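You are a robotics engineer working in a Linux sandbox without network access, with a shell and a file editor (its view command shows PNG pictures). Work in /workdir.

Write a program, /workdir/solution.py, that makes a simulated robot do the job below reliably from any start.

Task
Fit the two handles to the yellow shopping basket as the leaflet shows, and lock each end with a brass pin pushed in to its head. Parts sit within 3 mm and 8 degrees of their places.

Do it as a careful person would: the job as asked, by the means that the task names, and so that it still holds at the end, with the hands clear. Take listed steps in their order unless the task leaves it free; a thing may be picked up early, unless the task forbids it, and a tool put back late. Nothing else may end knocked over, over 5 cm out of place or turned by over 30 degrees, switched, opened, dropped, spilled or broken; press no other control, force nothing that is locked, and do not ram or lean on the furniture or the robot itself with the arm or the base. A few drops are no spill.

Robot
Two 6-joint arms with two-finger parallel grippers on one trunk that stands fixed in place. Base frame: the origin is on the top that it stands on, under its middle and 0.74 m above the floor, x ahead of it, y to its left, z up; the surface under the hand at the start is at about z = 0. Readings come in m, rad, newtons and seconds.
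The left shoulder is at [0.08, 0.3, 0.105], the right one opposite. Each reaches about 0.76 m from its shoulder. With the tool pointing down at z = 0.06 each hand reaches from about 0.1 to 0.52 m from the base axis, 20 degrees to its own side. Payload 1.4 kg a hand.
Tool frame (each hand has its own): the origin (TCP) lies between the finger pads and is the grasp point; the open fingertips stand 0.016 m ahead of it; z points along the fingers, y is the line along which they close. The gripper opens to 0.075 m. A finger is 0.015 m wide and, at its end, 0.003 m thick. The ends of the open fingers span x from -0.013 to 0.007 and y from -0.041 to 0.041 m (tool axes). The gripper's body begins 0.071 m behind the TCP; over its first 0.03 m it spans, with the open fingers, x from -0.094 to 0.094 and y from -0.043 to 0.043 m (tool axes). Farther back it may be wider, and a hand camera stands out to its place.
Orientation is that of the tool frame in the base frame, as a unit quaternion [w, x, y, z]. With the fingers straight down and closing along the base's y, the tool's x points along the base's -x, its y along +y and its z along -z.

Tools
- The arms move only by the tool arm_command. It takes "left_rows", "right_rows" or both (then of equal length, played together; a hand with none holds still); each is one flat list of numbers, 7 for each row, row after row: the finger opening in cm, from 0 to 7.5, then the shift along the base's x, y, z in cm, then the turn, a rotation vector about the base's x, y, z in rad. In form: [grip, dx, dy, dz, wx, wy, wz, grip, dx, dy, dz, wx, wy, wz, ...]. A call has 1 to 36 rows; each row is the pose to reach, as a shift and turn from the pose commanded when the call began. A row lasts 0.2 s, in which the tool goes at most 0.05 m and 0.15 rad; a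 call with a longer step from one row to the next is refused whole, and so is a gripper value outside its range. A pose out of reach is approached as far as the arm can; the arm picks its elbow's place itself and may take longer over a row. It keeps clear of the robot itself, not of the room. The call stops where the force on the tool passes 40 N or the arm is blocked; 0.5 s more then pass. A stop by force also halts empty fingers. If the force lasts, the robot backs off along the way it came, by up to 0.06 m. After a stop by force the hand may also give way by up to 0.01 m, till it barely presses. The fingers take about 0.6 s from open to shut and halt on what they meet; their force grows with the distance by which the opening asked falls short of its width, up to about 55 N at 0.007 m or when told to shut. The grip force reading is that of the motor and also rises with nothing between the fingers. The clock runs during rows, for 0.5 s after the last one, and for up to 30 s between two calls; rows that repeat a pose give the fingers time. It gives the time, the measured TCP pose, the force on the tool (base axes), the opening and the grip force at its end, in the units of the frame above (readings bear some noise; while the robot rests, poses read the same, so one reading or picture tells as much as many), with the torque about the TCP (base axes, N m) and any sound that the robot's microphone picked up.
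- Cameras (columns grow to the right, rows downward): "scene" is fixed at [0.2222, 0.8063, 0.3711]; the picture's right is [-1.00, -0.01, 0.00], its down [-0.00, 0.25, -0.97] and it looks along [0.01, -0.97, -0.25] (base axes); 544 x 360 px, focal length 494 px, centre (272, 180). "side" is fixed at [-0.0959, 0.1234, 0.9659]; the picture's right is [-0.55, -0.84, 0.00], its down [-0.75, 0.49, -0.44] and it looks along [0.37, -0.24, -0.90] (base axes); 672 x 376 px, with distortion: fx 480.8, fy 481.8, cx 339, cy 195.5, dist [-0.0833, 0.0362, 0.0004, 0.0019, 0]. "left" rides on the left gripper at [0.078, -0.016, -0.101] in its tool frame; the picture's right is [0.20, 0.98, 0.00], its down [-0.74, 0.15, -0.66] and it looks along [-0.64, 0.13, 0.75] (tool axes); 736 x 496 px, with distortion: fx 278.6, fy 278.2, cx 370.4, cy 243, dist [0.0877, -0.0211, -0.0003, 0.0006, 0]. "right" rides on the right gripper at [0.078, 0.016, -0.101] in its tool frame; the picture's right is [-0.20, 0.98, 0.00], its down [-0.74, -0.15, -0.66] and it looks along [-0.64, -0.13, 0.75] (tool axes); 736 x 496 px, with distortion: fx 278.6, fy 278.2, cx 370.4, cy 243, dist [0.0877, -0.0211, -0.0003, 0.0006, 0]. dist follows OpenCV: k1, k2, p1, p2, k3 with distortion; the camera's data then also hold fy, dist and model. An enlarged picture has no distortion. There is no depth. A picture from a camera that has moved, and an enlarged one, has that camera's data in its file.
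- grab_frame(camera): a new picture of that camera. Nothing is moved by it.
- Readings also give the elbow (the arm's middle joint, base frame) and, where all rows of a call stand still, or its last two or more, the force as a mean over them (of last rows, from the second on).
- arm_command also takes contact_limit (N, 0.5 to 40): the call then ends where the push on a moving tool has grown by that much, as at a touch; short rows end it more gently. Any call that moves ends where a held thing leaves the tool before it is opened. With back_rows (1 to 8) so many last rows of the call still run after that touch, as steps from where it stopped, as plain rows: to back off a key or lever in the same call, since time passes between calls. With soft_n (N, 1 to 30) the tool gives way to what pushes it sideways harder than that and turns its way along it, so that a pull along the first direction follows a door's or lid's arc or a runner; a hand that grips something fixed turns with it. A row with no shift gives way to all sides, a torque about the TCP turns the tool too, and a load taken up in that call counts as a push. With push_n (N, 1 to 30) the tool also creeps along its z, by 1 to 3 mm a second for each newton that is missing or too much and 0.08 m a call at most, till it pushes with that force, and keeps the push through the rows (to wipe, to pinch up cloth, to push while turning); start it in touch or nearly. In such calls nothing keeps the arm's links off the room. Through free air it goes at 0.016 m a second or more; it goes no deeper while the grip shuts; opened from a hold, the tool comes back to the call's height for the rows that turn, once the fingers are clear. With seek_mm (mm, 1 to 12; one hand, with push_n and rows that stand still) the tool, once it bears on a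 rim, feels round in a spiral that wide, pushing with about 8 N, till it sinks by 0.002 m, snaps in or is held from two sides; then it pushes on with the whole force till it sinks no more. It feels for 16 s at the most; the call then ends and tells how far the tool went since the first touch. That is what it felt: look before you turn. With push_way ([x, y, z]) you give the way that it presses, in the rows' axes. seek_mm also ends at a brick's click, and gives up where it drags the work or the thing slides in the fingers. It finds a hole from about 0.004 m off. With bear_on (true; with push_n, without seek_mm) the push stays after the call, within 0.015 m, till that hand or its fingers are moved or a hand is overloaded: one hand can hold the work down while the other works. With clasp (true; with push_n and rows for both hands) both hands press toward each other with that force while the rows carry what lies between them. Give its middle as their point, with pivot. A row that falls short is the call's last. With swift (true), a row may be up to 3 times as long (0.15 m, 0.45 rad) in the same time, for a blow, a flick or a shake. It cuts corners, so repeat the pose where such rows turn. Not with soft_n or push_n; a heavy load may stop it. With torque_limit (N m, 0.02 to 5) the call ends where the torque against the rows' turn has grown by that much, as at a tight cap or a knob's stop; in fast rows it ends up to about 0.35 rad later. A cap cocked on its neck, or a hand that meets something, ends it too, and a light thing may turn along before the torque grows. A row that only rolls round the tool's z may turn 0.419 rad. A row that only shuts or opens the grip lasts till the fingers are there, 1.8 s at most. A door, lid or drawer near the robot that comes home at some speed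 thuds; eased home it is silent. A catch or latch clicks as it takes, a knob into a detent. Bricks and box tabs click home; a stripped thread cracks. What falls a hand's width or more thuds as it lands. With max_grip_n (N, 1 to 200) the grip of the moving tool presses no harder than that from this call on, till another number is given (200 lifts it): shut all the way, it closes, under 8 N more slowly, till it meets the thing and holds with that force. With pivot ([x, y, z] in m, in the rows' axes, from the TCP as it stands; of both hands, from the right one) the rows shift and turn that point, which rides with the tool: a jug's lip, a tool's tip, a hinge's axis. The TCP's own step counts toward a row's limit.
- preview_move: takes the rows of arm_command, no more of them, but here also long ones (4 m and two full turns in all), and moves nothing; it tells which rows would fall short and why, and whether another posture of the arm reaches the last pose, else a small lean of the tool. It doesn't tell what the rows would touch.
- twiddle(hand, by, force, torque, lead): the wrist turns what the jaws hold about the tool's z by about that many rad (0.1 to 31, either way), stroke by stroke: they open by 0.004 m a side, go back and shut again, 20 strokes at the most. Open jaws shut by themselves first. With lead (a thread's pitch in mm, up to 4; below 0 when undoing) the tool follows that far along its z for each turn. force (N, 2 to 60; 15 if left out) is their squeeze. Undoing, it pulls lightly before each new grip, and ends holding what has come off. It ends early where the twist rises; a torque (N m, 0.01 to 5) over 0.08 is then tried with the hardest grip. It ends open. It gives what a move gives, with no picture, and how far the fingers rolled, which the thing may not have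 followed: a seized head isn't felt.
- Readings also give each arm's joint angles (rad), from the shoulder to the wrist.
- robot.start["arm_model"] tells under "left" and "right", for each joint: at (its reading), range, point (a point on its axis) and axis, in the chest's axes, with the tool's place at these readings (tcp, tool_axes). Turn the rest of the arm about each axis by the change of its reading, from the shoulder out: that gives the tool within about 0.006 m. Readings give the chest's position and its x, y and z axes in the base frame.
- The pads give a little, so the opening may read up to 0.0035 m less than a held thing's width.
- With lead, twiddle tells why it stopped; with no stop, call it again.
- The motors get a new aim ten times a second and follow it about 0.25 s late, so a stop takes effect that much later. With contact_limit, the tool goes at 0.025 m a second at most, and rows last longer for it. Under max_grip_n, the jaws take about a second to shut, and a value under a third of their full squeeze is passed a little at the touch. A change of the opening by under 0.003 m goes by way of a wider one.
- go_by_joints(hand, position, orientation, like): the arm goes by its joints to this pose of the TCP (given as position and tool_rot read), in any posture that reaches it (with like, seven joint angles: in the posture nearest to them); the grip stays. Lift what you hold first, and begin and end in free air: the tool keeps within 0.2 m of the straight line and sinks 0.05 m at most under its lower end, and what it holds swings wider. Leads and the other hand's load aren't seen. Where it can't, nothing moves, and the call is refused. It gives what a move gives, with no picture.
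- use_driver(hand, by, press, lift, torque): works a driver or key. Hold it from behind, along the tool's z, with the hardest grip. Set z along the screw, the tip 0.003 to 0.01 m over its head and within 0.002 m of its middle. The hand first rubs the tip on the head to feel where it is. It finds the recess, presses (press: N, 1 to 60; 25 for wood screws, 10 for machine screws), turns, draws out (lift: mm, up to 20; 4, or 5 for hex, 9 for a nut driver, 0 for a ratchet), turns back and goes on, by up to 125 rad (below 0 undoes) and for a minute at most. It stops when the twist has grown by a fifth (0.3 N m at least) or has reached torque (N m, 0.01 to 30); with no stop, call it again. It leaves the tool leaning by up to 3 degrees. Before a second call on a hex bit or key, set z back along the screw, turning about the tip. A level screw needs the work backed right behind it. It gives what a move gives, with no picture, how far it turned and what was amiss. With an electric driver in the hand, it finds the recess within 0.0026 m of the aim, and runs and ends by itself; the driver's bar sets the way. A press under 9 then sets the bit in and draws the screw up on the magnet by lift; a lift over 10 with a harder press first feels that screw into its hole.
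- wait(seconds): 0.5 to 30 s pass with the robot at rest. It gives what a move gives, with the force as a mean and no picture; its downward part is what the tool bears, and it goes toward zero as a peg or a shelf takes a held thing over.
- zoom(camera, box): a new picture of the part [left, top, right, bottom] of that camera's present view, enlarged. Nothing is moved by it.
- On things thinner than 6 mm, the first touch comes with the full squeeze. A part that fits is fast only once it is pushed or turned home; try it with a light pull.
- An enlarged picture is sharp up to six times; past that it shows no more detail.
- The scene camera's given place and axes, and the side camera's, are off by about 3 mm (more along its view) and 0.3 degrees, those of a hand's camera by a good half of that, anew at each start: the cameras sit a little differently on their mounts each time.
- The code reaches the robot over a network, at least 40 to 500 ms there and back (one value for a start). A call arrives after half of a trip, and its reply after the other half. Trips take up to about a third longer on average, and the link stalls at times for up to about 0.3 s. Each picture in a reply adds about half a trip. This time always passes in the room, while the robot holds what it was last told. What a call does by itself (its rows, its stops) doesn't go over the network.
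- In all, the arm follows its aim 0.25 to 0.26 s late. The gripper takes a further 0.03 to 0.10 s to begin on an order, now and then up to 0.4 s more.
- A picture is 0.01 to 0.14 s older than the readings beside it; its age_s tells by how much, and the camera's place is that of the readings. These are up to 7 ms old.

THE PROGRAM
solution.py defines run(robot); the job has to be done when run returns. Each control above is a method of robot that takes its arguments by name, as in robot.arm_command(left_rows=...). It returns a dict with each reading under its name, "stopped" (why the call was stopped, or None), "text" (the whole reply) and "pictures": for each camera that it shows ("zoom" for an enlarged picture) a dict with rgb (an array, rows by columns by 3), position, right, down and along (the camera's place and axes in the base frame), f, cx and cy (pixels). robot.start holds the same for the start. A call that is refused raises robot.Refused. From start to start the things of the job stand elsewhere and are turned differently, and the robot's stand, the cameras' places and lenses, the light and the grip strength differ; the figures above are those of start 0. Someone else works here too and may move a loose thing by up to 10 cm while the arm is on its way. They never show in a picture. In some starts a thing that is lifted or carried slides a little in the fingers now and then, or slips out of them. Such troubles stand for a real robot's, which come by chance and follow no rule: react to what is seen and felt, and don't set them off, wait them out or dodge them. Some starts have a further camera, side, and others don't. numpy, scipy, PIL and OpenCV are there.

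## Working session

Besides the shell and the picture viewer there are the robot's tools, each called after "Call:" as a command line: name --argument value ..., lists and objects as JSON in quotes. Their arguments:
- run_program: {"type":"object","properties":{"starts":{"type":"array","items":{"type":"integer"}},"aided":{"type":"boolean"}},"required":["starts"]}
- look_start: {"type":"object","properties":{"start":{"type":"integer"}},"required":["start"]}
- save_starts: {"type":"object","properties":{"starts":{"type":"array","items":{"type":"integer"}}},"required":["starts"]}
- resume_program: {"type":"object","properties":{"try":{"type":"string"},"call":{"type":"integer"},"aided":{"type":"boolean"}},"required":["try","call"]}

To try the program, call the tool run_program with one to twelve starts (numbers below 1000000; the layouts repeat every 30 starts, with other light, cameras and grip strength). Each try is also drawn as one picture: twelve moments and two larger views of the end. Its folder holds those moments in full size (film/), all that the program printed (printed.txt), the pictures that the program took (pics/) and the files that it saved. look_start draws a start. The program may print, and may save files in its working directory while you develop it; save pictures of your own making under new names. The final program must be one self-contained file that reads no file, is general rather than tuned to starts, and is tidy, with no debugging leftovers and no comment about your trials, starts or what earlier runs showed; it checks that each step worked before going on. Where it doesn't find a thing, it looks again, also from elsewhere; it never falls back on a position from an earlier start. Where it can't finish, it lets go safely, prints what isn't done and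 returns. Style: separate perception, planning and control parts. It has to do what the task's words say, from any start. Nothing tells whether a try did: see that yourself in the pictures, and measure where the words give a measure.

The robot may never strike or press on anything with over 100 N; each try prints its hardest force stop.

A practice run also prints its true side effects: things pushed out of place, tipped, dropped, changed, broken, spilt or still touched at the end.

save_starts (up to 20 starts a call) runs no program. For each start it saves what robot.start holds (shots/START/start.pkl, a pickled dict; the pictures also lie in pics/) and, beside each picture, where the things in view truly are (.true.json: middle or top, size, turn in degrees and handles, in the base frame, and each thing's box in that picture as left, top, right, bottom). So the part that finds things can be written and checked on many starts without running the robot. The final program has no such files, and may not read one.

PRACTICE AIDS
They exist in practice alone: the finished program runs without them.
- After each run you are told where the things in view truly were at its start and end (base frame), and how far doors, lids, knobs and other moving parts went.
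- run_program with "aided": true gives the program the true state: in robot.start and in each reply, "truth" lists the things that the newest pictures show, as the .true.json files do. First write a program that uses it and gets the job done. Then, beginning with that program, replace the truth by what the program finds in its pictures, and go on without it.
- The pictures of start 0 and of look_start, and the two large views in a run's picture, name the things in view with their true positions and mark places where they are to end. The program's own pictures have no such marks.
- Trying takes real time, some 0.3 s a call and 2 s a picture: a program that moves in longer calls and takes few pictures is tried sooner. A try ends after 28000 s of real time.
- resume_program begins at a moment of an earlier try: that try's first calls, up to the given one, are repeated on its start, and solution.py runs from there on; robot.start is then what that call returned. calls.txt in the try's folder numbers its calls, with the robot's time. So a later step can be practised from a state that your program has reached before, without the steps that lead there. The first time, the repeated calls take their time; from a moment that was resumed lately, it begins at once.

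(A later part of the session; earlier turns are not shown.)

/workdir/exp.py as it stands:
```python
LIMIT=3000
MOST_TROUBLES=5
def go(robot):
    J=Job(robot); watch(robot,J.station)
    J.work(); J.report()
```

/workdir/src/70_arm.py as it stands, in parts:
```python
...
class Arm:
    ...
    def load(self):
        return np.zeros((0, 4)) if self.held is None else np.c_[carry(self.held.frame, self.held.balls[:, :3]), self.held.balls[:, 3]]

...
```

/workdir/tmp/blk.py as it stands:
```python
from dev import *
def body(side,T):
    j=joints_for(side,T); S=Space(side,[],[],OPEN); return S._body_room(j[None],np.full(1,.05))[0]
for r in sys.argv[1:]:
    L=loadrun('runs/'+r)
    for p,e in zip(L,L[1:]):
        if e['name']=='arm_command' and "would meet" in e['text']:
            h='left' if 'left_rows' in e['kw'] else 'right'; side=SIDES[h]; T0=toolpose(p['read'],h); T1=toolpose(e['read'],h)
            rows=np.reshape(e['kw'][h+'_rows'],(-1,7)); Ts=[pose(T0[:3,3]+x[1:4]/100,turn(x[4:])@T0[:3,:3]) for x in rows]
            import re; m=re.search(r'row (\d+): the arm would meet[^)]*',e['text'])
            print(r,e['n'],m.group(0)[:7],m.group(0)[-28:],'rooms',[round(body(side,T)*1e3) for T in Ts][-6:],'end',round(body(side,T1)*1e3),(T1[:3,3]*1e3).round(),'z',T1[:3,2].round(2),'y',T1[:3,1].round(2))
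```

```bash
cd /workdir && python tmp/blk.py 029_start48 029_start40 029_start51 | awk 'NR<14 || NR%4==0'
```

```text
029_start48 398 row 3:  short by 0.007 m and 0.0 rad rooms [15, 15, 14, 12] end 13 [108. 210.  60.] z [-0.21  0.05 -0.98] y [ 0.35  0.94 -0.03]
029_start48 399 row 1:  short by 0.005 m and 0.0 rad rooms [12, 11, 11, 9, 8] end 13 [108. 210.  60.] z [-0.21  0.05 -0.98] y [ 0.35  0.94 -0.03]
029_start48 445 row 3:  short by 0.006 m and 0.0 rad rooms [15, 15, 15, 13] end 14 [108. 209.  59.] z [-0.22  0.05 -0.98] y [ 0.35  0.94 -0.03]
029_start48 491 row 3:  short by 0.006 m and 0.0 rad rooms [14, 14, 14, 12] end 13 [107. 209.  60.] z [-0.22  0.05 -0.97] y [ 0.35  0.94 -0.03]
029_start48 539 row 3:  short by 0.005 m and 0.0 rad rooms [14, 14, 14, 13, 12] end 13 [108. 209.  64.] z [-0.21  0.05 -0.98] y [ 0.35  0.94 -0.02]
029_start48 589 row 3:  short by 0.009 m and 0.0 rad rooms [13, 13, 13, 12] end 13 [109. 210.  62.] z [-0.21  0.05 -0.98] y [ 0.34  0.94 -0.03]
029_start48 590 row 1:  short by 0.007 m and 0.0 rad rooms [12, 11, 11, 9, 8] end 13 [109. 210.  62.] z [-0.21  0.05 -0.98] y [ 0.34  0.94 -0.03]
029_start48 641 row 2:  short by 0.008 m and 0.0 rad rooms [13, 14, 14, 13] end 12 [108. 208.  71.] z [-0.21  0.05 -0.98] y [ 0.35  0.94 -0.03]
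029_start40 385 row 2:  ort by 0.003 m and 0.017 rad rooms [6, -4] end 0 [ 74. -16. 110.] z [-0.21 -0.42 -0.88] y [ 0.27 -0.89  0.36]
029_start40 387 row 1:  ort by 0.003 m and 0.017 rad rooms [-4] end 0 [ 74. -16. 110.] z [-0.21 -0.42 -0.88] y [ 0.27 -0.89  0.36]
029_start40 391 row 1:  ort by 0.013 m and 0.052 rad rooms [-18] end 0 [ 74. -16. 110.] z [-0.21 -0.42 -0.88] y [ 0.27 -0.89  0.36]
029_start40 393 row 1:  short by 0.008 m and 0.0 rad rooms [-3, -4, -5] end 0 [ 74. -16. 110.] z [-0.21 -0.42 -0.88] y [ 0.27 -0.89  0.36]
029_start51 625 row 1:  short by 0.003 m and 0.0 rad rooms [12] end 12 [184. 321.  35.] z [-0.08  0.36 -0.93] y [0.83 0.54 0.14]
029_start51 630 row 1:  short by 0.004 m and 0.0 rad rooms [11] end 13 [186. 319.  38.] z [-0.07  0.35 -0.94] y [0.83 0.54 0.14]
029_start51 634 row 1:  short by 0.004 m and 0.0 rad rooms [11] end 13 [186. 319.  38.] z [-0.07  0.35 -0.94] y [0.83 0.54 0.14]
029_start51 761 row 1:  short by 0.003 m and 0.0 rad rooms [11] end 12 [185. 321.  33.] z [-0.07  0.36 -0.93] y [0.83 0.54 0.14]
029_start51 767 row 1:  short by 0.004 m and 0.0 rad rooms [11] end 13 [186. 320.  36.] z [-0.07  0.35 -0.93] y [0.83 0.54 0.14]
029_start51 773 row 1:  ort by 0.007 m and 0.035 rad rooms [10] end 8 [181. 321.  40.] z [-0.09  0.36 -0.93] y [0.83 0.54 0.13]
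```

```bash
cd /workdir && cat exp_prev.py; cat probe.py; cat capfit.py | head -60; python - <<'E'
import pickle
D=pickle.load(open('runs/028_start18/probe.pkl','rb')); print(type(D),len(D)); print(D[3] if isinstance(D,list) else D.keys())
E
```

```text
LIMIT=900
import re
def go(robot):
    S=Station(robot); rng=np.random.default_rng()
    for arm in S.arms.values(): arm.travel([arm.joints, arm.joints - (0, 0.25, 0, 0, 0, 0), rest_joints(arm.side)], strict=False)
    out=[]; t0=_time.time()
    while _time.time()-t0<420:
        side=1.0 if rng.random()<.8 else -1.0; arm=S.arms[side]; gap=rng.choice([0.0,0.022,0.034]); arm.opening=gap
        sp=Space(side,[],gap); hand=hand_balls(side,gap)
        N=60
        P=rng.uniform((0.0,-0.12,0.0),(0.27,0.5,0.2),(N,3))*(1,side,1); P[:,2]=0.012+P[:,2]*(rng.random(N)<.5)
        R=[turn(np.r_[rng.normal(size=2)*.33,0])@turn(rng.uniform(-np.pi,np.pi)*EZ)@FINGERS_DOWN for _ in range(N)]
        T=np.array([pose(p,r) for p,r in zip(P,R)]); J=joints_for(side,T); ok=joint_room(J)>0.04; T,J=T[ok],J[ok]
        if not len(T): continue
        room=sp._body_room(J,hand,0.06); ok=(room>-0.015)&(room<0.03)
        if not ok.any(): continue
        B=T[ok][0]
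        D=unit(rng.normal(size=(12,3))+(0,0,.3)); D[:,2]=np.abs(D[:,2])
        A=np.array([shifted(B,0.07*d) for d in D]); JA=joints_for(side,A); ok=joint_room(JA)>0.05
        if not ok.any(): continue
        ra=sp._body_room(JA[ok],hand,0.1); i=ra.argmax()
        if ra[i]<0.04: continue
        d=D[ok][i]; line=np.array([shifted(B,s*d) for s in np.arange(0.07,-0.035,-0.004)]); JL=joints_for(side,line)
        n=np.argmax(np.r_[joint_room(JL)<0.01,True]); line,JL=line[:n],JL[:n]
        if n<10: continue
        way=list(tool_frame(side,np.linspace(arm.angles,JL[0],9)[1:-1]))
        try: r=robot.r.preview_move(**arm.rows(arm.reading,way+list(line)))
        except robot.Refused as e: out.append(dict(refused=str(e))); continue
        out.append(dict(side=side,gap=gap,J=JL,text=r['text'],skip=len(way)))
    pickle.dump(out,open('probe.pkl','wb')); print(len(out))
from dev import *
import re,collections
def loadprobes(pat='runs/028_*'):
    D=[]; why=collections.Counter()
    for f in sorted(glob.glob(pat+'/probe.pkl')):
        for e in pickle.load(open(f,'rb')):
            if 'refused' in e: why['refused']+=1; continue
            m=re.search(r'row ([\d, ]+)\(row (\d+): (.*?); short by ([\d.]+) m and ([\d.]+)',e['text'])
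            J=e['J']*([e['side'],1,1,1,e['side'],e['side']]); base=dict(run=f,gap=e['gap'],side=e['side'])
            if not m: why['free']+=1; D.append(dict(base,free=J,hit=None)); continue
            rows=[int(x)-e['skip']-1 for x in m[1].replace(' ','').split(',') if x]
            if 'body' not in m[3]: why[m[3][:20]]+=1; continue
            if rows[0]<1: why['early']+=1; continue
            k=rows[0]; s=float(m[4]); why['hit']+=1
            a=np.clip(k-s/0.004,0,k); i=int(a); j=J[i]+(a-i)*(J[min(i+1,len(J)-1)]-J[i])
            D.append(dict(base,free=J[:max(i-1,0)],hit=j,short=s,rot=float(m[5]),first=J[k]))
    return D,why
if __name__=='__main__':
    D,why=loadprobes(); print(why)
    H=[d for d in D if d['hit'] is not None]
    print(collections.Counter(d['short'] for d in H).most_common(12)); print(collections.Counter(d['rot'] for d in H))
    for d in H: d['room']=Space(1,[],d['gap'])._body_room(d['hit'][None],hand_balls(1,d['gap']),0.1)[0]
    for r in sorted({d['run'] for d in H}): print(r,np.percentile([d['room']*1e3 for d in H if d['run']==r],[1,10,25,50,75,90,99]).round(1))
    for s in(1,-1): print(s,np.percentile([d['room']*1e3 for d in H if d['side']==s],[1,10,25,50,75,90,99]).round(1))
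from probe import *
D,_=loadprobes(); H=[d for d in D if d['hit'] is not None]
JH=np.array([d['hit'] for d in H]); GH=np.array([d['gap'] for d in H])
rng=np.random.default_rng(0)
fr=[(d['free'][i],d['gap']) for d in D if len(d['free']) for i in ({len(d['free'])-1,len(d['free'])*3//4,len(d['free'])//2} if d['hit'] is None else {max(0,len(d['free'])-3)})]
JF=np.array([a for a,_ in fr]); GF=np.array([g for _,g in fr])
J=np.r_[JH,JF]; G=np.full(len(JH)+len(JF),0.075); HIT=np.arange(len(J))<len(JH)
def frames(J,G):
    F=link_frames(1,J); I=np.tile(np.eye(4),(len(J),1,1))
    def sh(s):
        T=F[-1].copy(); T[:,:3,3]+=s*G[:,None]/2*T[:,:3,1]; return T
    Tm=sh(-1); Tm=Tm@np.diag([1,-1,1,1])
    return {'W':[I],'F':[I@pose(arm_base(1)),I@pose(arm_base(-1))],'L0':[F[0]],'L1':[F[1]],'L2':[F[2]],'L3':[F[3]],'L4':[F[4]],'T':[F[-1]],'G':[sh(1),Tm]}
FR=frames(J,G)
def segseg(a,b,c,d):
    u,v,w=b-a,d-c,a-c; A=(u*u).sum(-1)+1e-12;B=(u*v).sum(-1);C=(v*v).sum(-1)+1e-12;Dd=(u*w).sum(-1);E=(v*w).sum(-1)
    s=np.clip((B*E-C*Dd)/(A*C-B*B+1e-14),0,1); t=np.clip((B*s+E)/C,0,1); s=np.clip((B*t-Dd)/A,0,1)
    n=w+s[...,None]*u-t[...,None]*v; return length(n),unit(n),s,t
MOV=('T','G','L3','L4')
def evaluate(caps,X,FR=FR):
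    """caps: list of frame names; X (n,7). Gives min distance, jacobian, pair"""
    N=len(FR['W'][0]); best=np.full(N,9.); Jac=np.zeros((N,len(caps),7)); pair=np.zeros((N,2),int)
    E=[[(T,T[:,:3,:3]@x[:3]+T[:,:3,3],T[:,:3,:3]@x[3:6]+T[:,:3,3]) for T in FR[c]] for c,x in zip(caps,X)]
    for i,ci in enumerate(caps):
        if ci not in MOV: continue
        for k,ck in enumerate(caps):
            if ck in MOV or (ck=='L2' and ci in('L3','L4')): continue
            for Ti,a,b in E[i]:
                for Tk,c,d in E[k]:
                    lo=length((a+b-c-d)/2)-length(X[i,:3]-X[i,3:6])/2-length(X[k,:3]-X[k,3:6])/2-X[i,6]-X[k,6]; r=np.flatnonzero(lo<best)
                    dist,n,s,t=segseg(a[r],b[r],c[r],d[r]); dist=dist-X[i,6]-X[k,6]; m=dist<best[r]; r=r[m]
                    if not len(r): continue
                    best[r]=dist[m]; Jac[r]=0; pair[r]=i,k
                    ni=np.einsum('nj,njk->nk',n[m],Ti[r,:3,:3]); nk=-np.einsum('nj,njk->nk',n[m],Tk[r,:3,:3]); s,t=s[m,None],t[m,None]
                    Jac[r,i]=np.c_[ni*(1-s),ni*s,-np.ones(len(r))]; Jac[r,k]=np.c_[nk*(1-t),nk*t,-np.ones(len(r))]
    return best,Jac.reshape(N,-1),pair
def cost(d,c): return np.log1p((np.where(HIT,d,np.minimum(d,0))/c)**2).mean()
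def fit(caps,X,its=30,c=0.004,mask=None):
    lam=1.; d,Jm,pair=evaluate(caps,X)
    for _ in range(its):
        w=(HIT|(d<0))/(1+(d/c)**2); A=Jm.T@(Jm*w[:,None]); g=Jm.T@(w*d)
        for _ in range(6):
            Xn=X-np.linalg.solve(A+lam*np.eye(len(g)),g).reshape(X.shape); dn,Jn,pn=evaluate(caps,Xn)
            if cost(dn,c)<cost(d,c): X,d,Jm,pair=Xn,dn,Jn,pn; lam=max(lam/3,1e-3); break
            lam*=5
        else: break
    return X,d,pair
def show(caps,X,d,pair):
    print('hit resid',np.percentile(d[HIT]*1e3,[1,5,25,50,75,95,99]).round(1),'free<-2mm',(d[~HIT]<-.002).mean().round(3))
    for i,(c,x) in enumerate(zip(caps,X)):
        m=HIT&(pair==i).any(1); print(i,c,(x*1e3).round(0),m.sum(),'mad %.1f'%(np.median(np.abs(d[m]))*1e3 if m.any() else 0))
if __name__=='__main__':
    init=[('G',(0,3,10,-25,10,-45,8)),('T',(-80,0,-70,0,0,-70,35)),('T',(-44,0,-100,-44,0,-180,32)),('T',(86,-18,-105,86,-18,-115,19)),('T',(0,0,-110,80,-17,-110,7)),('L3',(35,0,-25,60,0,-74,35)),
      ('F',(0,-90,0,0,90,0,35)),('F',(0,0,20,0,0,60,45)),('L0',(10,0,80,20,0,110,45)),('L1',(0,0,30,0,0,264,42)),('W',(0,0,0,0,0,70,50)),('W',(0,0,50,-170,0,550,27))]
    caps=[c for c,_ in init]; X=np.array([x for _,x in init])*1e-3
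    for c in(.015,.006,.003): X,d,pair=fit(caps,X,25,c)
    show(caps,X,d,pair); pickle.dump((caps,X),open('tmp/caps.pkl','wb'))
<class 'list'> 615
{'side': 1.0, 'gap': np.float64(0.034), 'J': array([[-1.28658652, -0.05632689,  2.06469275,  0.96850241, -0.15319321,
        -1.95886353],
       [-1.2876176 , -0.05600484,  2.08029147,  0.95242469, -0.15302406,
        -1.95783438],
       [-1.28865434, -0.0554296 ,  2.09570714,  0.93627614, -0.15285381,
        -1.95679963],
       [-1.28969679, -0.05459785,  2.11094104,  0.92005217, -0.15268246,
        -1.95575925],
       [-1.29074498, -0.05350606,  2.1259942 ,  0.90374822, -0.15251001,
        -1.95471318],
       [-1.29179897, -0.05215054,  2.14086745,  0.88735974, -0.15233644,
        -1.95366139],
       [-1.29285881, -0.05052742,  2.15556141,  0.87088227, -0.15216173,
        -1.95260382],
       [-1.29392453, -0.04863265,  2.17007647,  0.85431135, -0.15198589,
        -1.95154044],
       [-1.29499618, -0.04646203,  2.18441283,  0.83764258, -0.1518089 ,
        -1.95047119],
       [-1.29607382, -0.04401122,  2.1985705 ,  0.8208716 , -0.15163074,
        -1.94939603],
       [-1.29715748, -0.04127569,  2.21254928,  0.80399409, -0.15145142,
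        -1.94831491],
       [-1.29824723, -0.03825081,  2.22634876,  0.7870058 , -0.15127092,
        -1.94722779],
       [-1.2993431 , -0.03493178,  2.23996835,  0.76990254, -0.15108922,
        -1.94613462],
       [-1.30044514, -0.03131369,  2.25340729,  0.75268017, -0.15090632,
        -1.94503535],
       [-1.30155341, -0.02739153,  2.26666458,  0.73533463, -0.1507222 ,
        -1.94392994],
       [-1.30266795, -0.02316015,  2.27973907,  0.71786196, -0.15053686,
        -1.94281832],
       [-1.30378883, -0.01861434,  2.2926294 ,  0.70025827, -0.15035029,
        -1.94170046],
       [-1.30491607, -0.01374878,  2.30533404,  0.68251979, -0.15016246,
        -1.94057631],
       [-1.30604975, -0.0085581 ,  2.31785127,  0.66464287, -0.14997338,
        -1.9394458 ],
       [-1.30718991, -0.00303688,  2.33017917,  0.64662399, -0.14978302,
        -1.9383089 ],
       [-1.3083366 ,  0.00282034,  2.34231564,  0.62845979, -0.14959138,
        -1.93716556],
       [-1.30948988,  0.00901904,  2.35425843,  0.61014705, -0.14939845,
        -1.93601571],
       [-1.31064979,  0.01556469,  2.36600505,  0.59168276, -0.1492042 ,
        -1.9348593 ],
       [-1.31181641,  0.02246272,  2.37755289,  0.57306412, -0.14900864,
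        -1.93369629],
       [-1.31298977,  0.02971855,  2.38889911,  0.55428854, -0.14881175,
        -1.93252662],
       [-1.31416994,  0.03733747,  2.40004073,  0.53535369, -0.14861351,
        -1.93135024],
       [-1.31535697,  0.04532471,  2.41097458,  0.51625754, -0.14841392,
        -1.93016708]]), 'text': 'left hand would fall short: row 8, 9, 10, 11, 12, 13, 14, 15, 16, 17, 18, 19, 20, 21, 22, 23, 24, 25, 26, 27, 28, 29, 30, 31, 32, 33, 34 (row 8: joint 6 at its end (1 is at the shoulder); short by 0.031 m and 2.513 rad; another posture of the arm reaches the last pose)', 'skip': 7}
```

```bash
cd /workdir; wc -l src/*.py devrun.py exp.py; cat src/10_base.py src/20_models.py
```

```text
    75 src/10_base.py
    66 src/20_models.py
   242 src/30_picture.py
   152 src/32_basket.py
   163 src/34_parts.py
   185 src/36_table.py
   112 src/50_kinematics.py
   263 src/52_paths.py
    89 src/55_calibration.py
    86 src/56_views.py
    92 src/58_scene.py
   122 src/60_grips.py
   269 src/62_plans.py
   203 src/70_arm.py
   265 src/75_lookout.py
   344 src/80_steps.py
   137 src/90_job.py
    52 devrun.py
     5 exp.py
  2922 total
"""Fits two handles to a woven basket and locks their four ends with brass pins."""

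import copy
import itertools
from dataclasses import dataclass, field, replace
from functools import partial

import cv2
import numpy as np
from scipy.spatial.transform import Rotation

# =============================================================================
# Rigid motions
# =============================================================================

MM = 0.001
EX, EY, EZ = np.eye(3)
CUBE = np.array(list(itertools.product((-1, 1), repeat=3)))


def turn(rotvec):
    return Rotation.from_rotvec(np.array(rotvec, float)).as_matrix()


def rotvec(matrix):
    return Rotation.from_matrix(matrix[..., :3, :3]).as_rotvec()


def pose(position=(0, 0, 0), rotation=np.eye(3)):
    result = np.eye(4)
    result[:3, :3], result[:3, 3] = rotation, position
    return result


def upright(x, y, yaw, z=0.0):
    return pose((x, y, z), turn(yaw * EZ))


def inverse(frame):
    return np.linalg.inv(frame)


def carry(frame, points):
    """The points, given in the frame, in the axes that the frame is given in."""
    return np.asarray(points) @ frame[:3, :3].T + frame[:3, 3]


def nudge(step):
    """The motion of a six-vector: shift, then rotation vector."""
    return pose(step[:3], turn(step[3:]))


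def six(frame):
    return np.r_[frame[:3, 3], rotvec(frame)]


def shifted(frame, shift):
    return pose(shift) @ frame


def yaw_of(frame):
    return np.arctan2(frame[1, 0], frame[0, 0])


def wrap(angle, period=2 * np.pi):
    return (angle + period / 2) % period - period / 2


def unit(vector):
    return vector / np.maximum(np.linalg.norm(vector, axis=-1, keepdims=True), 1e-12)


def length(vector):
    return np.linalg.norm(vector, axis=-1)


# =============================================================================
# The parts and the gripper
# =============================================================================

YELLOW, WHITE, GREEN, TABLE = range(4)
COLOURS = np.array([(190, 158, 14), (170, 170, 168), (18, 120, 62), (95, 128, 95)], float)

# Basket: origin under its middle, x along the long walls, sockets on the walls at +y and -y.
PITCH, STRAP = 17.5 * MM, 15 * MM
BASKET_HALF = np.array([6 * PITCH, 4 * PITCH])
BASKET_HEIGHT, WEAVE_FOOT = 110 * MM, 2 * MM
SOCKET_X, SOCKET_HALF_WIDTH = 50 * MM, 12.25 * MM
SOCKET_BACK, SLOT_Y, SOCKET_FACE = 72 * MM, 80.5 * MM, 89.5 * MM
SOCKET_FOOT, HOLE_Z, SOCKET_TOP = 68 * MM, 88.5 * MM, 106.5 * MM
LEG_WIDTH, HANDLE_THICKNESS, ARCH_Z, HANDLE_HEIGHT = 14 * MM, 7 * MM, 62 * MM, 119 * MM
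SEATED_Z, STORED_Z = 73.5 * MM, 5 * MM
HEAD_RADIUS, HEAD_HALF, SHANK_RADIUS, PIN_TIP = 5.4 * MM, 6.9 * MM, 2.45 * MM, 23.5 * MM
HOLDER_SIZE, HOLDER_OFFSET = np.array([144, 90, 24]) * MM, 25 * MM
LEAFLET_HALF, LEAFLET_SLOPE, LEAFLET_LEAN = 0.21, 0.3, 0.47


def socket_boxes():
    """Low and high corners of the four sockets."""
    for x, side in itertools.product((-SOCKET_X, SOCKET_X), (-1, 1)):
        ys = sorted((side * SOCKET_BACK, side * SOCKET_FACE))
        yield (np.array([x - SOCKET_HALF_WIDTH, ys[0], SOCKET_FOOT]), np.array([x + SOCKET_HALF_WIDTH, ys[1], SOCKET_TOP]))


def weave_cells():
    """Each crossing of straps: middle, normal, the upper strap's direction and colour, the lower one's colour."""
    stripes = [(YELLOW, YELLOW, WHITE, WHITE), (WHITE, WHITE, YELLOW, YELLOW)]
    rows = (YELLOW, GREEN, YELLOW, YELLOW, GREEN, GREEN)
    for i, j in itertools.product(range(12), range(8)):
        middle = np.array([(i - 5.5) * PITCH, (j - 3.5) * PITCH, WEAVE_FOOT + 0.5 * MM])
        across, along = stripes[0][i % 4], stripes[1][j % 4]
        yield (middle, EZ, EY, across, along) if (i + j) % 2 else (middle, EZ, EX, along, across)
    for axis, side, outer in itertools.product((0, 1), (-1, 1), (True, False)):
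        run, out, count = (EX, EY)[axis], side * (EY, EX)[axis], (12, 8)[axis]
        normal = out if outer else -out
        for i, k in itertools.product(range(count), range(6)):
            rim = k == 5
            middle = ((i - (count - 1) / 2) * PITCH * run + BASKET_HALF[1 - axis] * out
                      + ((k + 0.5) * PITCH + WEAVE_FOOT) * EZ + (1.7 if rim else 0.7) * MM * normal)
            upright_on_top = (i % 2 == 0) == (side > 0) if rim else ((i + k) % 2 == 0) == outer
            if upright_on_top:
                yield middle, normal, EZ, stripes[axis][i % 4], rows[k]
            else:
                yield middle, normal, run, rows[k], rows[k] if rim else stripes[axis][i % 4]


# Gripper, in tool axes: convex pieces of one finger, with y counted from its pad.
FINGER_PIECES = [MM * np.array(piece) for piece in (
    [(5.5, 0, 16), (-5, 0, 16), (5.5, 3, 16), (-5, 3, 16), (5.5, 0, -6), (-27, 0, -6), (5.5, 6, -6), (-27, 6, -6)],
    [(5.5, 0, -6), (-27, 0, -6), (5.5, 6, -6), (-27, 6, -6), (5.5, 0, -62), (5.5, 26, -62), (5.5, 25, -46),
     (-52, 0, -29), (-52, 17, -29), (-52, 0, -62), (-52, 26, -62)],
    [(-52, 0, -29), (-52, 17, -29), (-52, 0, -62), (-52, 26, -62), (-94, 0, -46), (-94, 26, -46), (-94, 0, -71),
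     (-94, 26, -71)])]
PALM = MM * np.array(list(itertools.product((-94, 8), (-45, 45), (-61, -92))))
CARRIAGE = MM * np.array(list(itertools.product((-94, 8), (0, 27), (-61, -72))))


def gripper_pieces(gap):
    fingers = [(piece + gap / 2 * EY) * (1, side, 1) for piece in [*FINGER_PIECES, CARRIAGE] for side in (-1, 1)]
    return [*fingers, PALM]
```

```bash
cd /workdir; cat src/80_steps.py
```

```text
# =============================================================================
# Control: taking things and putting them down
# =============================================================================

def shut_on(arm, grip, widest=0.0):
    """Shuts the fingers and checks by their opening that they hold the thing."""
    arm.grip(0)
    trace('gap', arm.gap, 'of', grip.width)
    if not max(grip.width - 4 * MM, 1.2 * MM) < arm.gap < max(grip.width + 2 * MM, widest):
        arm.grip(grip.opening)
        raise Stuck("the fingers did not get a proper hold")


def lift_out(station, arm, thing, held, height):
    """Takes over what the fingers have shut on, and lifts it."""
    arm.held, arm.way_out = held, height * EZ
    station.scene = station.scene.without(thing)
    arm.withdraw()


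def let_go(arm, opening, way_out):
    arm.held, arm.way_out = None, way_out
    arm.grip(opening)
    arm.withdraw()


def set_down(station, arm, tool):
    """Lowers the tool to that pose until what it holds is borne, and lets go."""
    station.move_to(arm, shifted(tool, 0.04 * EZ))
    arm.way_out = 0.04 * EZ
    arm.line(shifted(tool, 0.024 * EZ))
    arm.settle(shifted(tool, 0.024 * EZ))
    arm.creep(shifted(tool, -3 * MM * EZ), -EZ, np.zeros(3), step=6 * MM)
    let_go(arm, arm.gap + 0.012, arm.held.retreat)


def close_in_on_pin(station, arm, plan):
    """Goes down by sight to just above the pin. Gives its pose, and the line of sight along which that was last seen."""
    pin, sight = plan.thing, -EZ
    for height in (LOOK_HEIGHT, 7 * MM):
        fit = station.sight_pin(arm, pin)
        if fit is None and not station.scene.hides(arm.camera[:3, 3], pin):
            raise Stuck("a pin is no longer where it was")
        if fit is not None and is_pin(fit):
            pin, sight = squared(fit.frame), (fit.frame - arm.camera)[:3, 3]
            if length((pin - plan.thing)[:2, 3]) > 0.012 or length(rotvec(inverse(pin) @ plan.thing)) > 0.2:
                plan.thing[:] = at_rest(pin)
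                raise Replan("a pin lies elsewhere")
        arm.way_out = (ABOVE_PIN - height) * EZ
        arm.line(shifted(pin @ plan.grip.open, height * EZ), step=0.008)
        arm.settle(shifted(pin @ plan.grip.open, height * EZ), within=MM, tries=2)
    return pin, sight


def straddle_pin(arm, grip, seen, sight):
    """Sets the fingertips on the table astride a lying pin. Gives its pose, and how far the tool lags behind its orders.

    The touch tells the table's height, and so how far along the line of sight the pin lies.
    """
    pin = seen
    for tries_left in (2, 1, 0):
        lag = arm.touch_down(pin @ grip.open)
        rise = np.clip(arm.lowest() + HEAD_RADIUS - seen[2, 3], -4 * MM, 4 * MM)
        pin = shifted(seen, sight * rise / sight[2])
        miss = (arm.tool - pin @ grip.open)[:3, 3]
        trace('down', 'rise %.1f lag %.1f' % (rise * 1e3, lag * 1e3), (miss @ pin[:3, :3] * 1e3).round(1), arm.force)
        if (length(miss[:2]) < 2.2 * MM and miss[2] < 3 * MM) or not tries_left:
            return pin, lag
        arm.line(shifted(arm.tool, (lag + 4 * MM) * EZ))
        arm.settle(shifted(pin @ grip.open, 4 * MM * EZ), within=MM, tries=2)


def take_pin(station, plan, widest=0.0):
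    """Picks the pin up. Gives the arm."""
    arm, grip, lag = station.bring_out(plan.side), plan.grip, 0.0
    arm.opening = grip.opening
    station.move_to(arm, shifted(plan.thing @ grip.open, ABOVE_PIN * EZ))
    pin, sight = close_in_on_pin(station, arm, plan)
    if hangs(pin):
        arm.settle(pin @ grip.open, within=MM, tries=2)
    else:
        pin, lag = straddle_pin(arm, grip, pin, sight)
    shut_on(arm, grip, widest)
    offset = (inverse(pin @ grip.open) @ arm.tool)[:3, 3] * (1, 0, 1)
    lift_out(station, arm, plan.thing, Held(inverse(grip.shut @ pose(offset)), PIN_BALLS, arm.tool, 0.04 * EZ), ABOVE_PIN + lag)
    return arm


def shift_pin(station, plan):
    arm = take_pin(station, plan, widest=0.019)
    set_down(station, arm, plan.goal @ release(plan.thing) @ inverse(arm.held.frame))
    station.scene.pins.append(plan.goal)
    fit = station.sight_pin(arm, plan.goal)
    if fit is not None and is_pin(fit):
        plan.goal[:] = at_rest(fit.frame)


def slide_basket(station, plan):
    arm, grip = station.bring_out(plan.side), plan.grip
    arm.opening = grip.opening
    station.move_to(arm, plan.thing @ grip.clear)
    basket = station.look_at_basket(arm)[1]
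    if length(basket[:3, 3] - plan.thing[:3, 3]) > 0.01:
        raise Replan("the basket stands elsewhere")
    arm.way_out = -grip.stroke * arm.tool[:3, 2]
    arm.line(basket @ grip.open, step=0.008)
    arm.settle(basket @ grip.open, within=MM)
    shut_on(arm, grip)
    held = inverse(plan.thing) @ arm.tool
    arm.follow(between(plan.thing, plan.goal, int(length(six(inverse(plan.thing) @ plan.goal) * (1, 1, 1, 0.15, 0.15, 0.15)) / 0.005) + 2)[1:] @ held)
    station.scene.basket = plan.goal
    let_go(arm, grip.opening, -grip.stroke * arm.tool[:3, 2])
    station.look_at_basket(arm, touched=True)
    trace('slid', inverse(plan.goal) @ station.scene.basket)


# =============================================================================
# Control: handles
# =============================================================================

def take_handle(station, plan):
    arm, grip = station.bring_out(plan.side), plan.grip
    arm.opening = grip.opening
    station.move_to(arm, plan.thing @ grip.clear)
    handle = station.sight_handle(arm, station.look(arm)[0], plan.thing)
    if handle is None:
        raise Stuck("a handle is no longer where it was")
    arm.way_out = -grip.stroke * arm.tool[:3, 2]
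    arm.line(handle @ grip.open, step=0.008)
    arm.settle(handle @ grip.open)
    shut_on(arm, grip)
    lift_out(station, arm, plan.thing, Held(inverse(grip.shut), HANDLE_BALLS, arm.tool, arm.way_out), HANDLE_LIFT)
    return arm


def guide_handle(station, arm, place, touched=False):
    """Looks at the held handle with the other hand. Gives its seat, and how far each leg's end is from its own."""
    watcher = station.other(arm)
    picture, basket = station.look_at_basket(watcher, touched)
    handle = station.sight_handle(watcher, picture, arm.tool @ arm.held.frame, in_fingers(arm.held.frame))
    if handle is None:
        raise Stuck("the handle does not show in the fingers")
    arm.held.frame = inverse(arm.tool) @ handle
    misses = carry(inverse(basket @ place) @ handle, LEG_ENDS) - LEG_ENDS
    trace('guide', (misses * 1e3).round(1).ravel(), arm.force, truths('basket handle'))
    return basket @ place, misses


def sink_handle(station, arm, place, goal, height):
    """Lowers the held handle to that height over its seat. Gives the seat anew, and how high the higher leg still is."""
    arm.creep(shifted(goal, height * EZ) @ inverse(arm.held.frame), -EZ, arm.held.frame[:3, 3], step=4.5 * MM)
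    goal, misses = guide_handle(station, arm, place, touched=True)
    return goal, misses[:, 2].max()


def enter_sockets(station, arm, place):
    """Lines the legs up over their sockets and lowers their ends into them. Tells whether both went in."""
    for _ in range(5):
        goal, misses = guide_handle(station, arm, place)
        if np.abs(misses[:, :2]).max() < MM and np.abs(misses[:, 2] - HANDLE_HOVER).max() < 2 * MM:
            break
        if np.abs(misses[:, :2]).max() > 0.025:
            raise Stuck("the basket stands elsewhere")
        tool = shifted(goal, HANDLE_HOVER * EZ) @ inverse(arm.held.frame)
        arm.line(tool, step=0.005)
        arm.settle(tool, point=arm.held.frame[:3, 3])
    arm.way_out = 0.014 * EZ
    if sink_handle(station, arm, place, goal, HANDLE_HOVER - 0.012)[1] < SOCKET_TOP - SEATED_Z - 3.5 * MM:
        return True
    arm.withdraw()
    return False


def start_handle(station, arm, place):
    """Carries the held handle over its sockets, with the other hand's camera on it. Tells whether it then went in."""
    try:
        station.bring_out(arm.side)
        station.move_to(arm, shifted(station.scene.basket @ place, (HANDLE_HOVER + 8 * MM) * EZ) @ inverse(arm.held.frame))
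        station.watch_handle([station.other(arm)], shifted(station.scene.basket @ place, HANDLE_HOVER / 2 * EZ))
        return any(enter_sockets(station, arm, place) for _ in range(3))
    except Stuck as trouble:
        trace('RETRY', trouble)
        if arm.is_empty():
            raise
        arm.withdraw()
        return False


def lower_handle(station, arm, place, face):
    """Lowers the handle in stages, then eases the grip so that it can right itself. Tells whether it is seated then."""
    goal, misses = guide_handle(station, arm, place)
    for height in (0.016, 6 * MM, -2 * MM):
        if height < misses[:, 2].min():
            goal, left = sink_handle(station, arm, place, goal, height)
            if left > height + 5 * MM:
                break
    arm.grip(arm.gap + 6 * MM)
    height = station.height_of_handle(station.other(arm), face)
    trace('eased', height, truths('basket handle'))
    if height is None or height < SEATED_WITHIN:
        return True
    arm.grip(0)
    return False


def seat_handle(station, plan):
    """Takes the handle to its sockets, while the other hand's camera guides it, and lets it go there."""
    place, face = inverse(station.scene.basket) @ plan.goal, face_of(station.scene.basket, plan.goal)
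    arm = take_handle(station, plan)
    if not any(start_handle(station, arm, place) for _ in range(3)):
        raise Stuck("a handle does not go into its sockets")
    try:
        any(lower_handle(station, arm, place, face) for _ in range(3))
    finally:
        station.scene.fitted.append(face)
        let_go(arm, plan.grip.opening, -plan.grip.stroke * arm.tool[:3, 2])


# =============================================================================
# Control: pins
# =============================================================================

def line_up(station, arm, place, thing, out):
    """Brings a frame that rides with the hand's camera onto the hole's axis, that far out of the place in the basket."""
    tip = carry(arm.mount @ thing, PIN_TIP * EX)
    planned = station.scene.basket @ place
    station.look(arm)
    if length((station.scene.basket @ place - planned)[:3, 3]) > 0.015:
        raise Replan("the basket stands elsewhere")
    arm.way_out = -(PIN_STANDOFF - out) * planned[:3, 0]
    arm.line(station.scene.basket @ place @ pose(-(out + 2 * MM) * EX) @ inverse(arm.mount @ thing), step=0.006)
    for _ in range(4):
        station.look_at_basket(arm)
        goal = station.scene.basket @ place @ pose(-out * EX)
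        miss = carry(inverse(goal) @ arm.camera @ thing, PIN_TIP * EX) - PIN_TIP * EX
        trace('line up', (miss * 1e3).round(1), inverse(goal) @ arm.camera @ thing, truths('brass pin'))
        if length(miss * (0.2, 0.8, 1)) < 0.9 * MM and not arm.twisted(goal @ inverse(arm.mount @ thing)):
            break
        arm.settle(goal @ inverse(arm.mount @ thing), within=0.7 * MM, tries=3, point=tip)


def advance(station, arm, place, thing, out):
    """Advances a frame that rides with the camera to so far out of the place.

    Gives how far out it is then, and how far the place has given way.
    """
    home = station.scene.basket @ place
    arm.way_out = -(PIN_STANDOFF - out) * home[:3, 0]
    arm.creep(home @ pose(-out * EX) @ inverse(arm.mount @ thing), home[:3, 0], carry(arm.mount @ thing, PIN_TIP * EX))
    station.look_at_basket(arm, touched=True)
    from_home = inverse(station.scene.basket @ place)
    trace('advance', '%.1f' % (out * 1e3), from_home @ arm.camera @ thing, 'gave %.1f' % (-(from_home @ home)[0, 3] * 1e3), arm.force, truths('brass pin'))
    return -(from_home @ arm.camera @ thing)[0, 3], -(from_home @ home)[0, 3]


def work_in(station, arm, place, pin):
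    """Advances the held pin into its hole, and gives how far out it stays.

    In a soft grip a pin that comes too low tilts into the hole, while one that comes too high shoves the basket
    away; so the aim is lowered whenever the basket gives way.
    """
    out, stalls = PIN_HOVER, 0
    for _ in range(12):
        before = out
        out, gave = advance(station, arm, shifted(place, -min(stalls, 3) * 0.5 * MM * EZ), pin, max(out - 4.5 * MM, -MM))
        stalls += gave > 1.5 * MM and before - out < 2 * MM
        if out < MM or stalls > (1 if out < SAFE_IN_HOLE else 4) or (gave > 1.5 * MM and out < 5 * MM):
            break
    return out


def back_out(station, arm, place, pin, out):
    """Draws the held pin out of the hole's mouth. Gives how far out it is then."""
    for _ in range(5):
        out = advance(station, arm, place, pin, out + 6 * MM)[0]
        if out > PIN_HOVER - 2 * MM:
            break
    return out


def enter_hole(station, arm, socket):
    """One try at bringing the held pin so deep into its hole that it stays there."""
    def way_in():
        held = inverse(arm.held.frame)
        plan = station.planner().lenient().insertion(arm.side, socket, Grip(held, held, 0, 2 * HEAD_RADIUS))
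        if not plan:
            raise Stuck("the pin cannot reach its hole as it is held")
        return inverse(station.scene.basket) @ plan.goal, plan.goal @ pose(-PIN_STANDOFF * EX) @ held

    pin = station.sight_held_pin(arm, joints_for(arm.side, way_in()[1]))
    place, standoff = way_in()
    place = shifted(place, -0.2 * MM * EZ)
    station.move_to(arm, standoff)
    arm.grip(0, SOFT)
    try:
        line_up(station, arm, place, pin, PIN_HOVER)
    except Replan:
        arm.grip(0)
        return False
    out = work_in(station, arm, place, pin)
    if out < SAFE_IN_HOLE or back_out(station, arm, place, pin, out) < SAFE_IN_HOLE + 2 * MM:
        return True
    arm.withdraw()
    arm.grip(0)
    return False


def insert_pin(station, plan):
    """Takes the pin to its socket and lets it go there."""
    socket = socket_of(station.scene.basket, plan.goal)
    arm = take_pin(station, plan)
    if not any(enter_hole(station, arm, socket) for _ in range(4)):
        raise Stuck("a pin does not go into its hole")
    station.scene.pinned.append(socket)
    let_go(arm, 0.02, arm.way_out)


def press_pin(station, plan, out):
    """Presses a pin that stands so far out home with shut fingertips, until the basket gives way."""
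    arm = station.bring_out(plan.side)
    place, head = inverse(station.scene.basket) @ plan.goal, inverse(plan.grip.shut @ arm.mount)
    arm.opening = 0.0
    station.move_to(arm, plan.goal @ pose(-PIN_STANDOFF * EX) @ plan.grip.shut)
    line_up(station, arm, place, head, out + 7 * MM)
    given = 0.0
    for _ in range(8):
        out, gave = advance(station, arm, place, head, out - 2.5 * MM)
        given = max(0.0, given + gave)
        if given > (2 * MM if out < 2 * MM else 8 * MM):
            break
    arm.withdraw()


def free_hand(station, arm):
    """After a failed step: gets the hand clear, and puts back what it still holds."""
    if arm.is_empty():
        arm.held = None
    if arm.held is None and arm.opening < 0.02:
        arm.grip(0.02)
    arm.withdraw()
    if arm.held is not None:
        set_down(station, arm, arm.held.origin)
```

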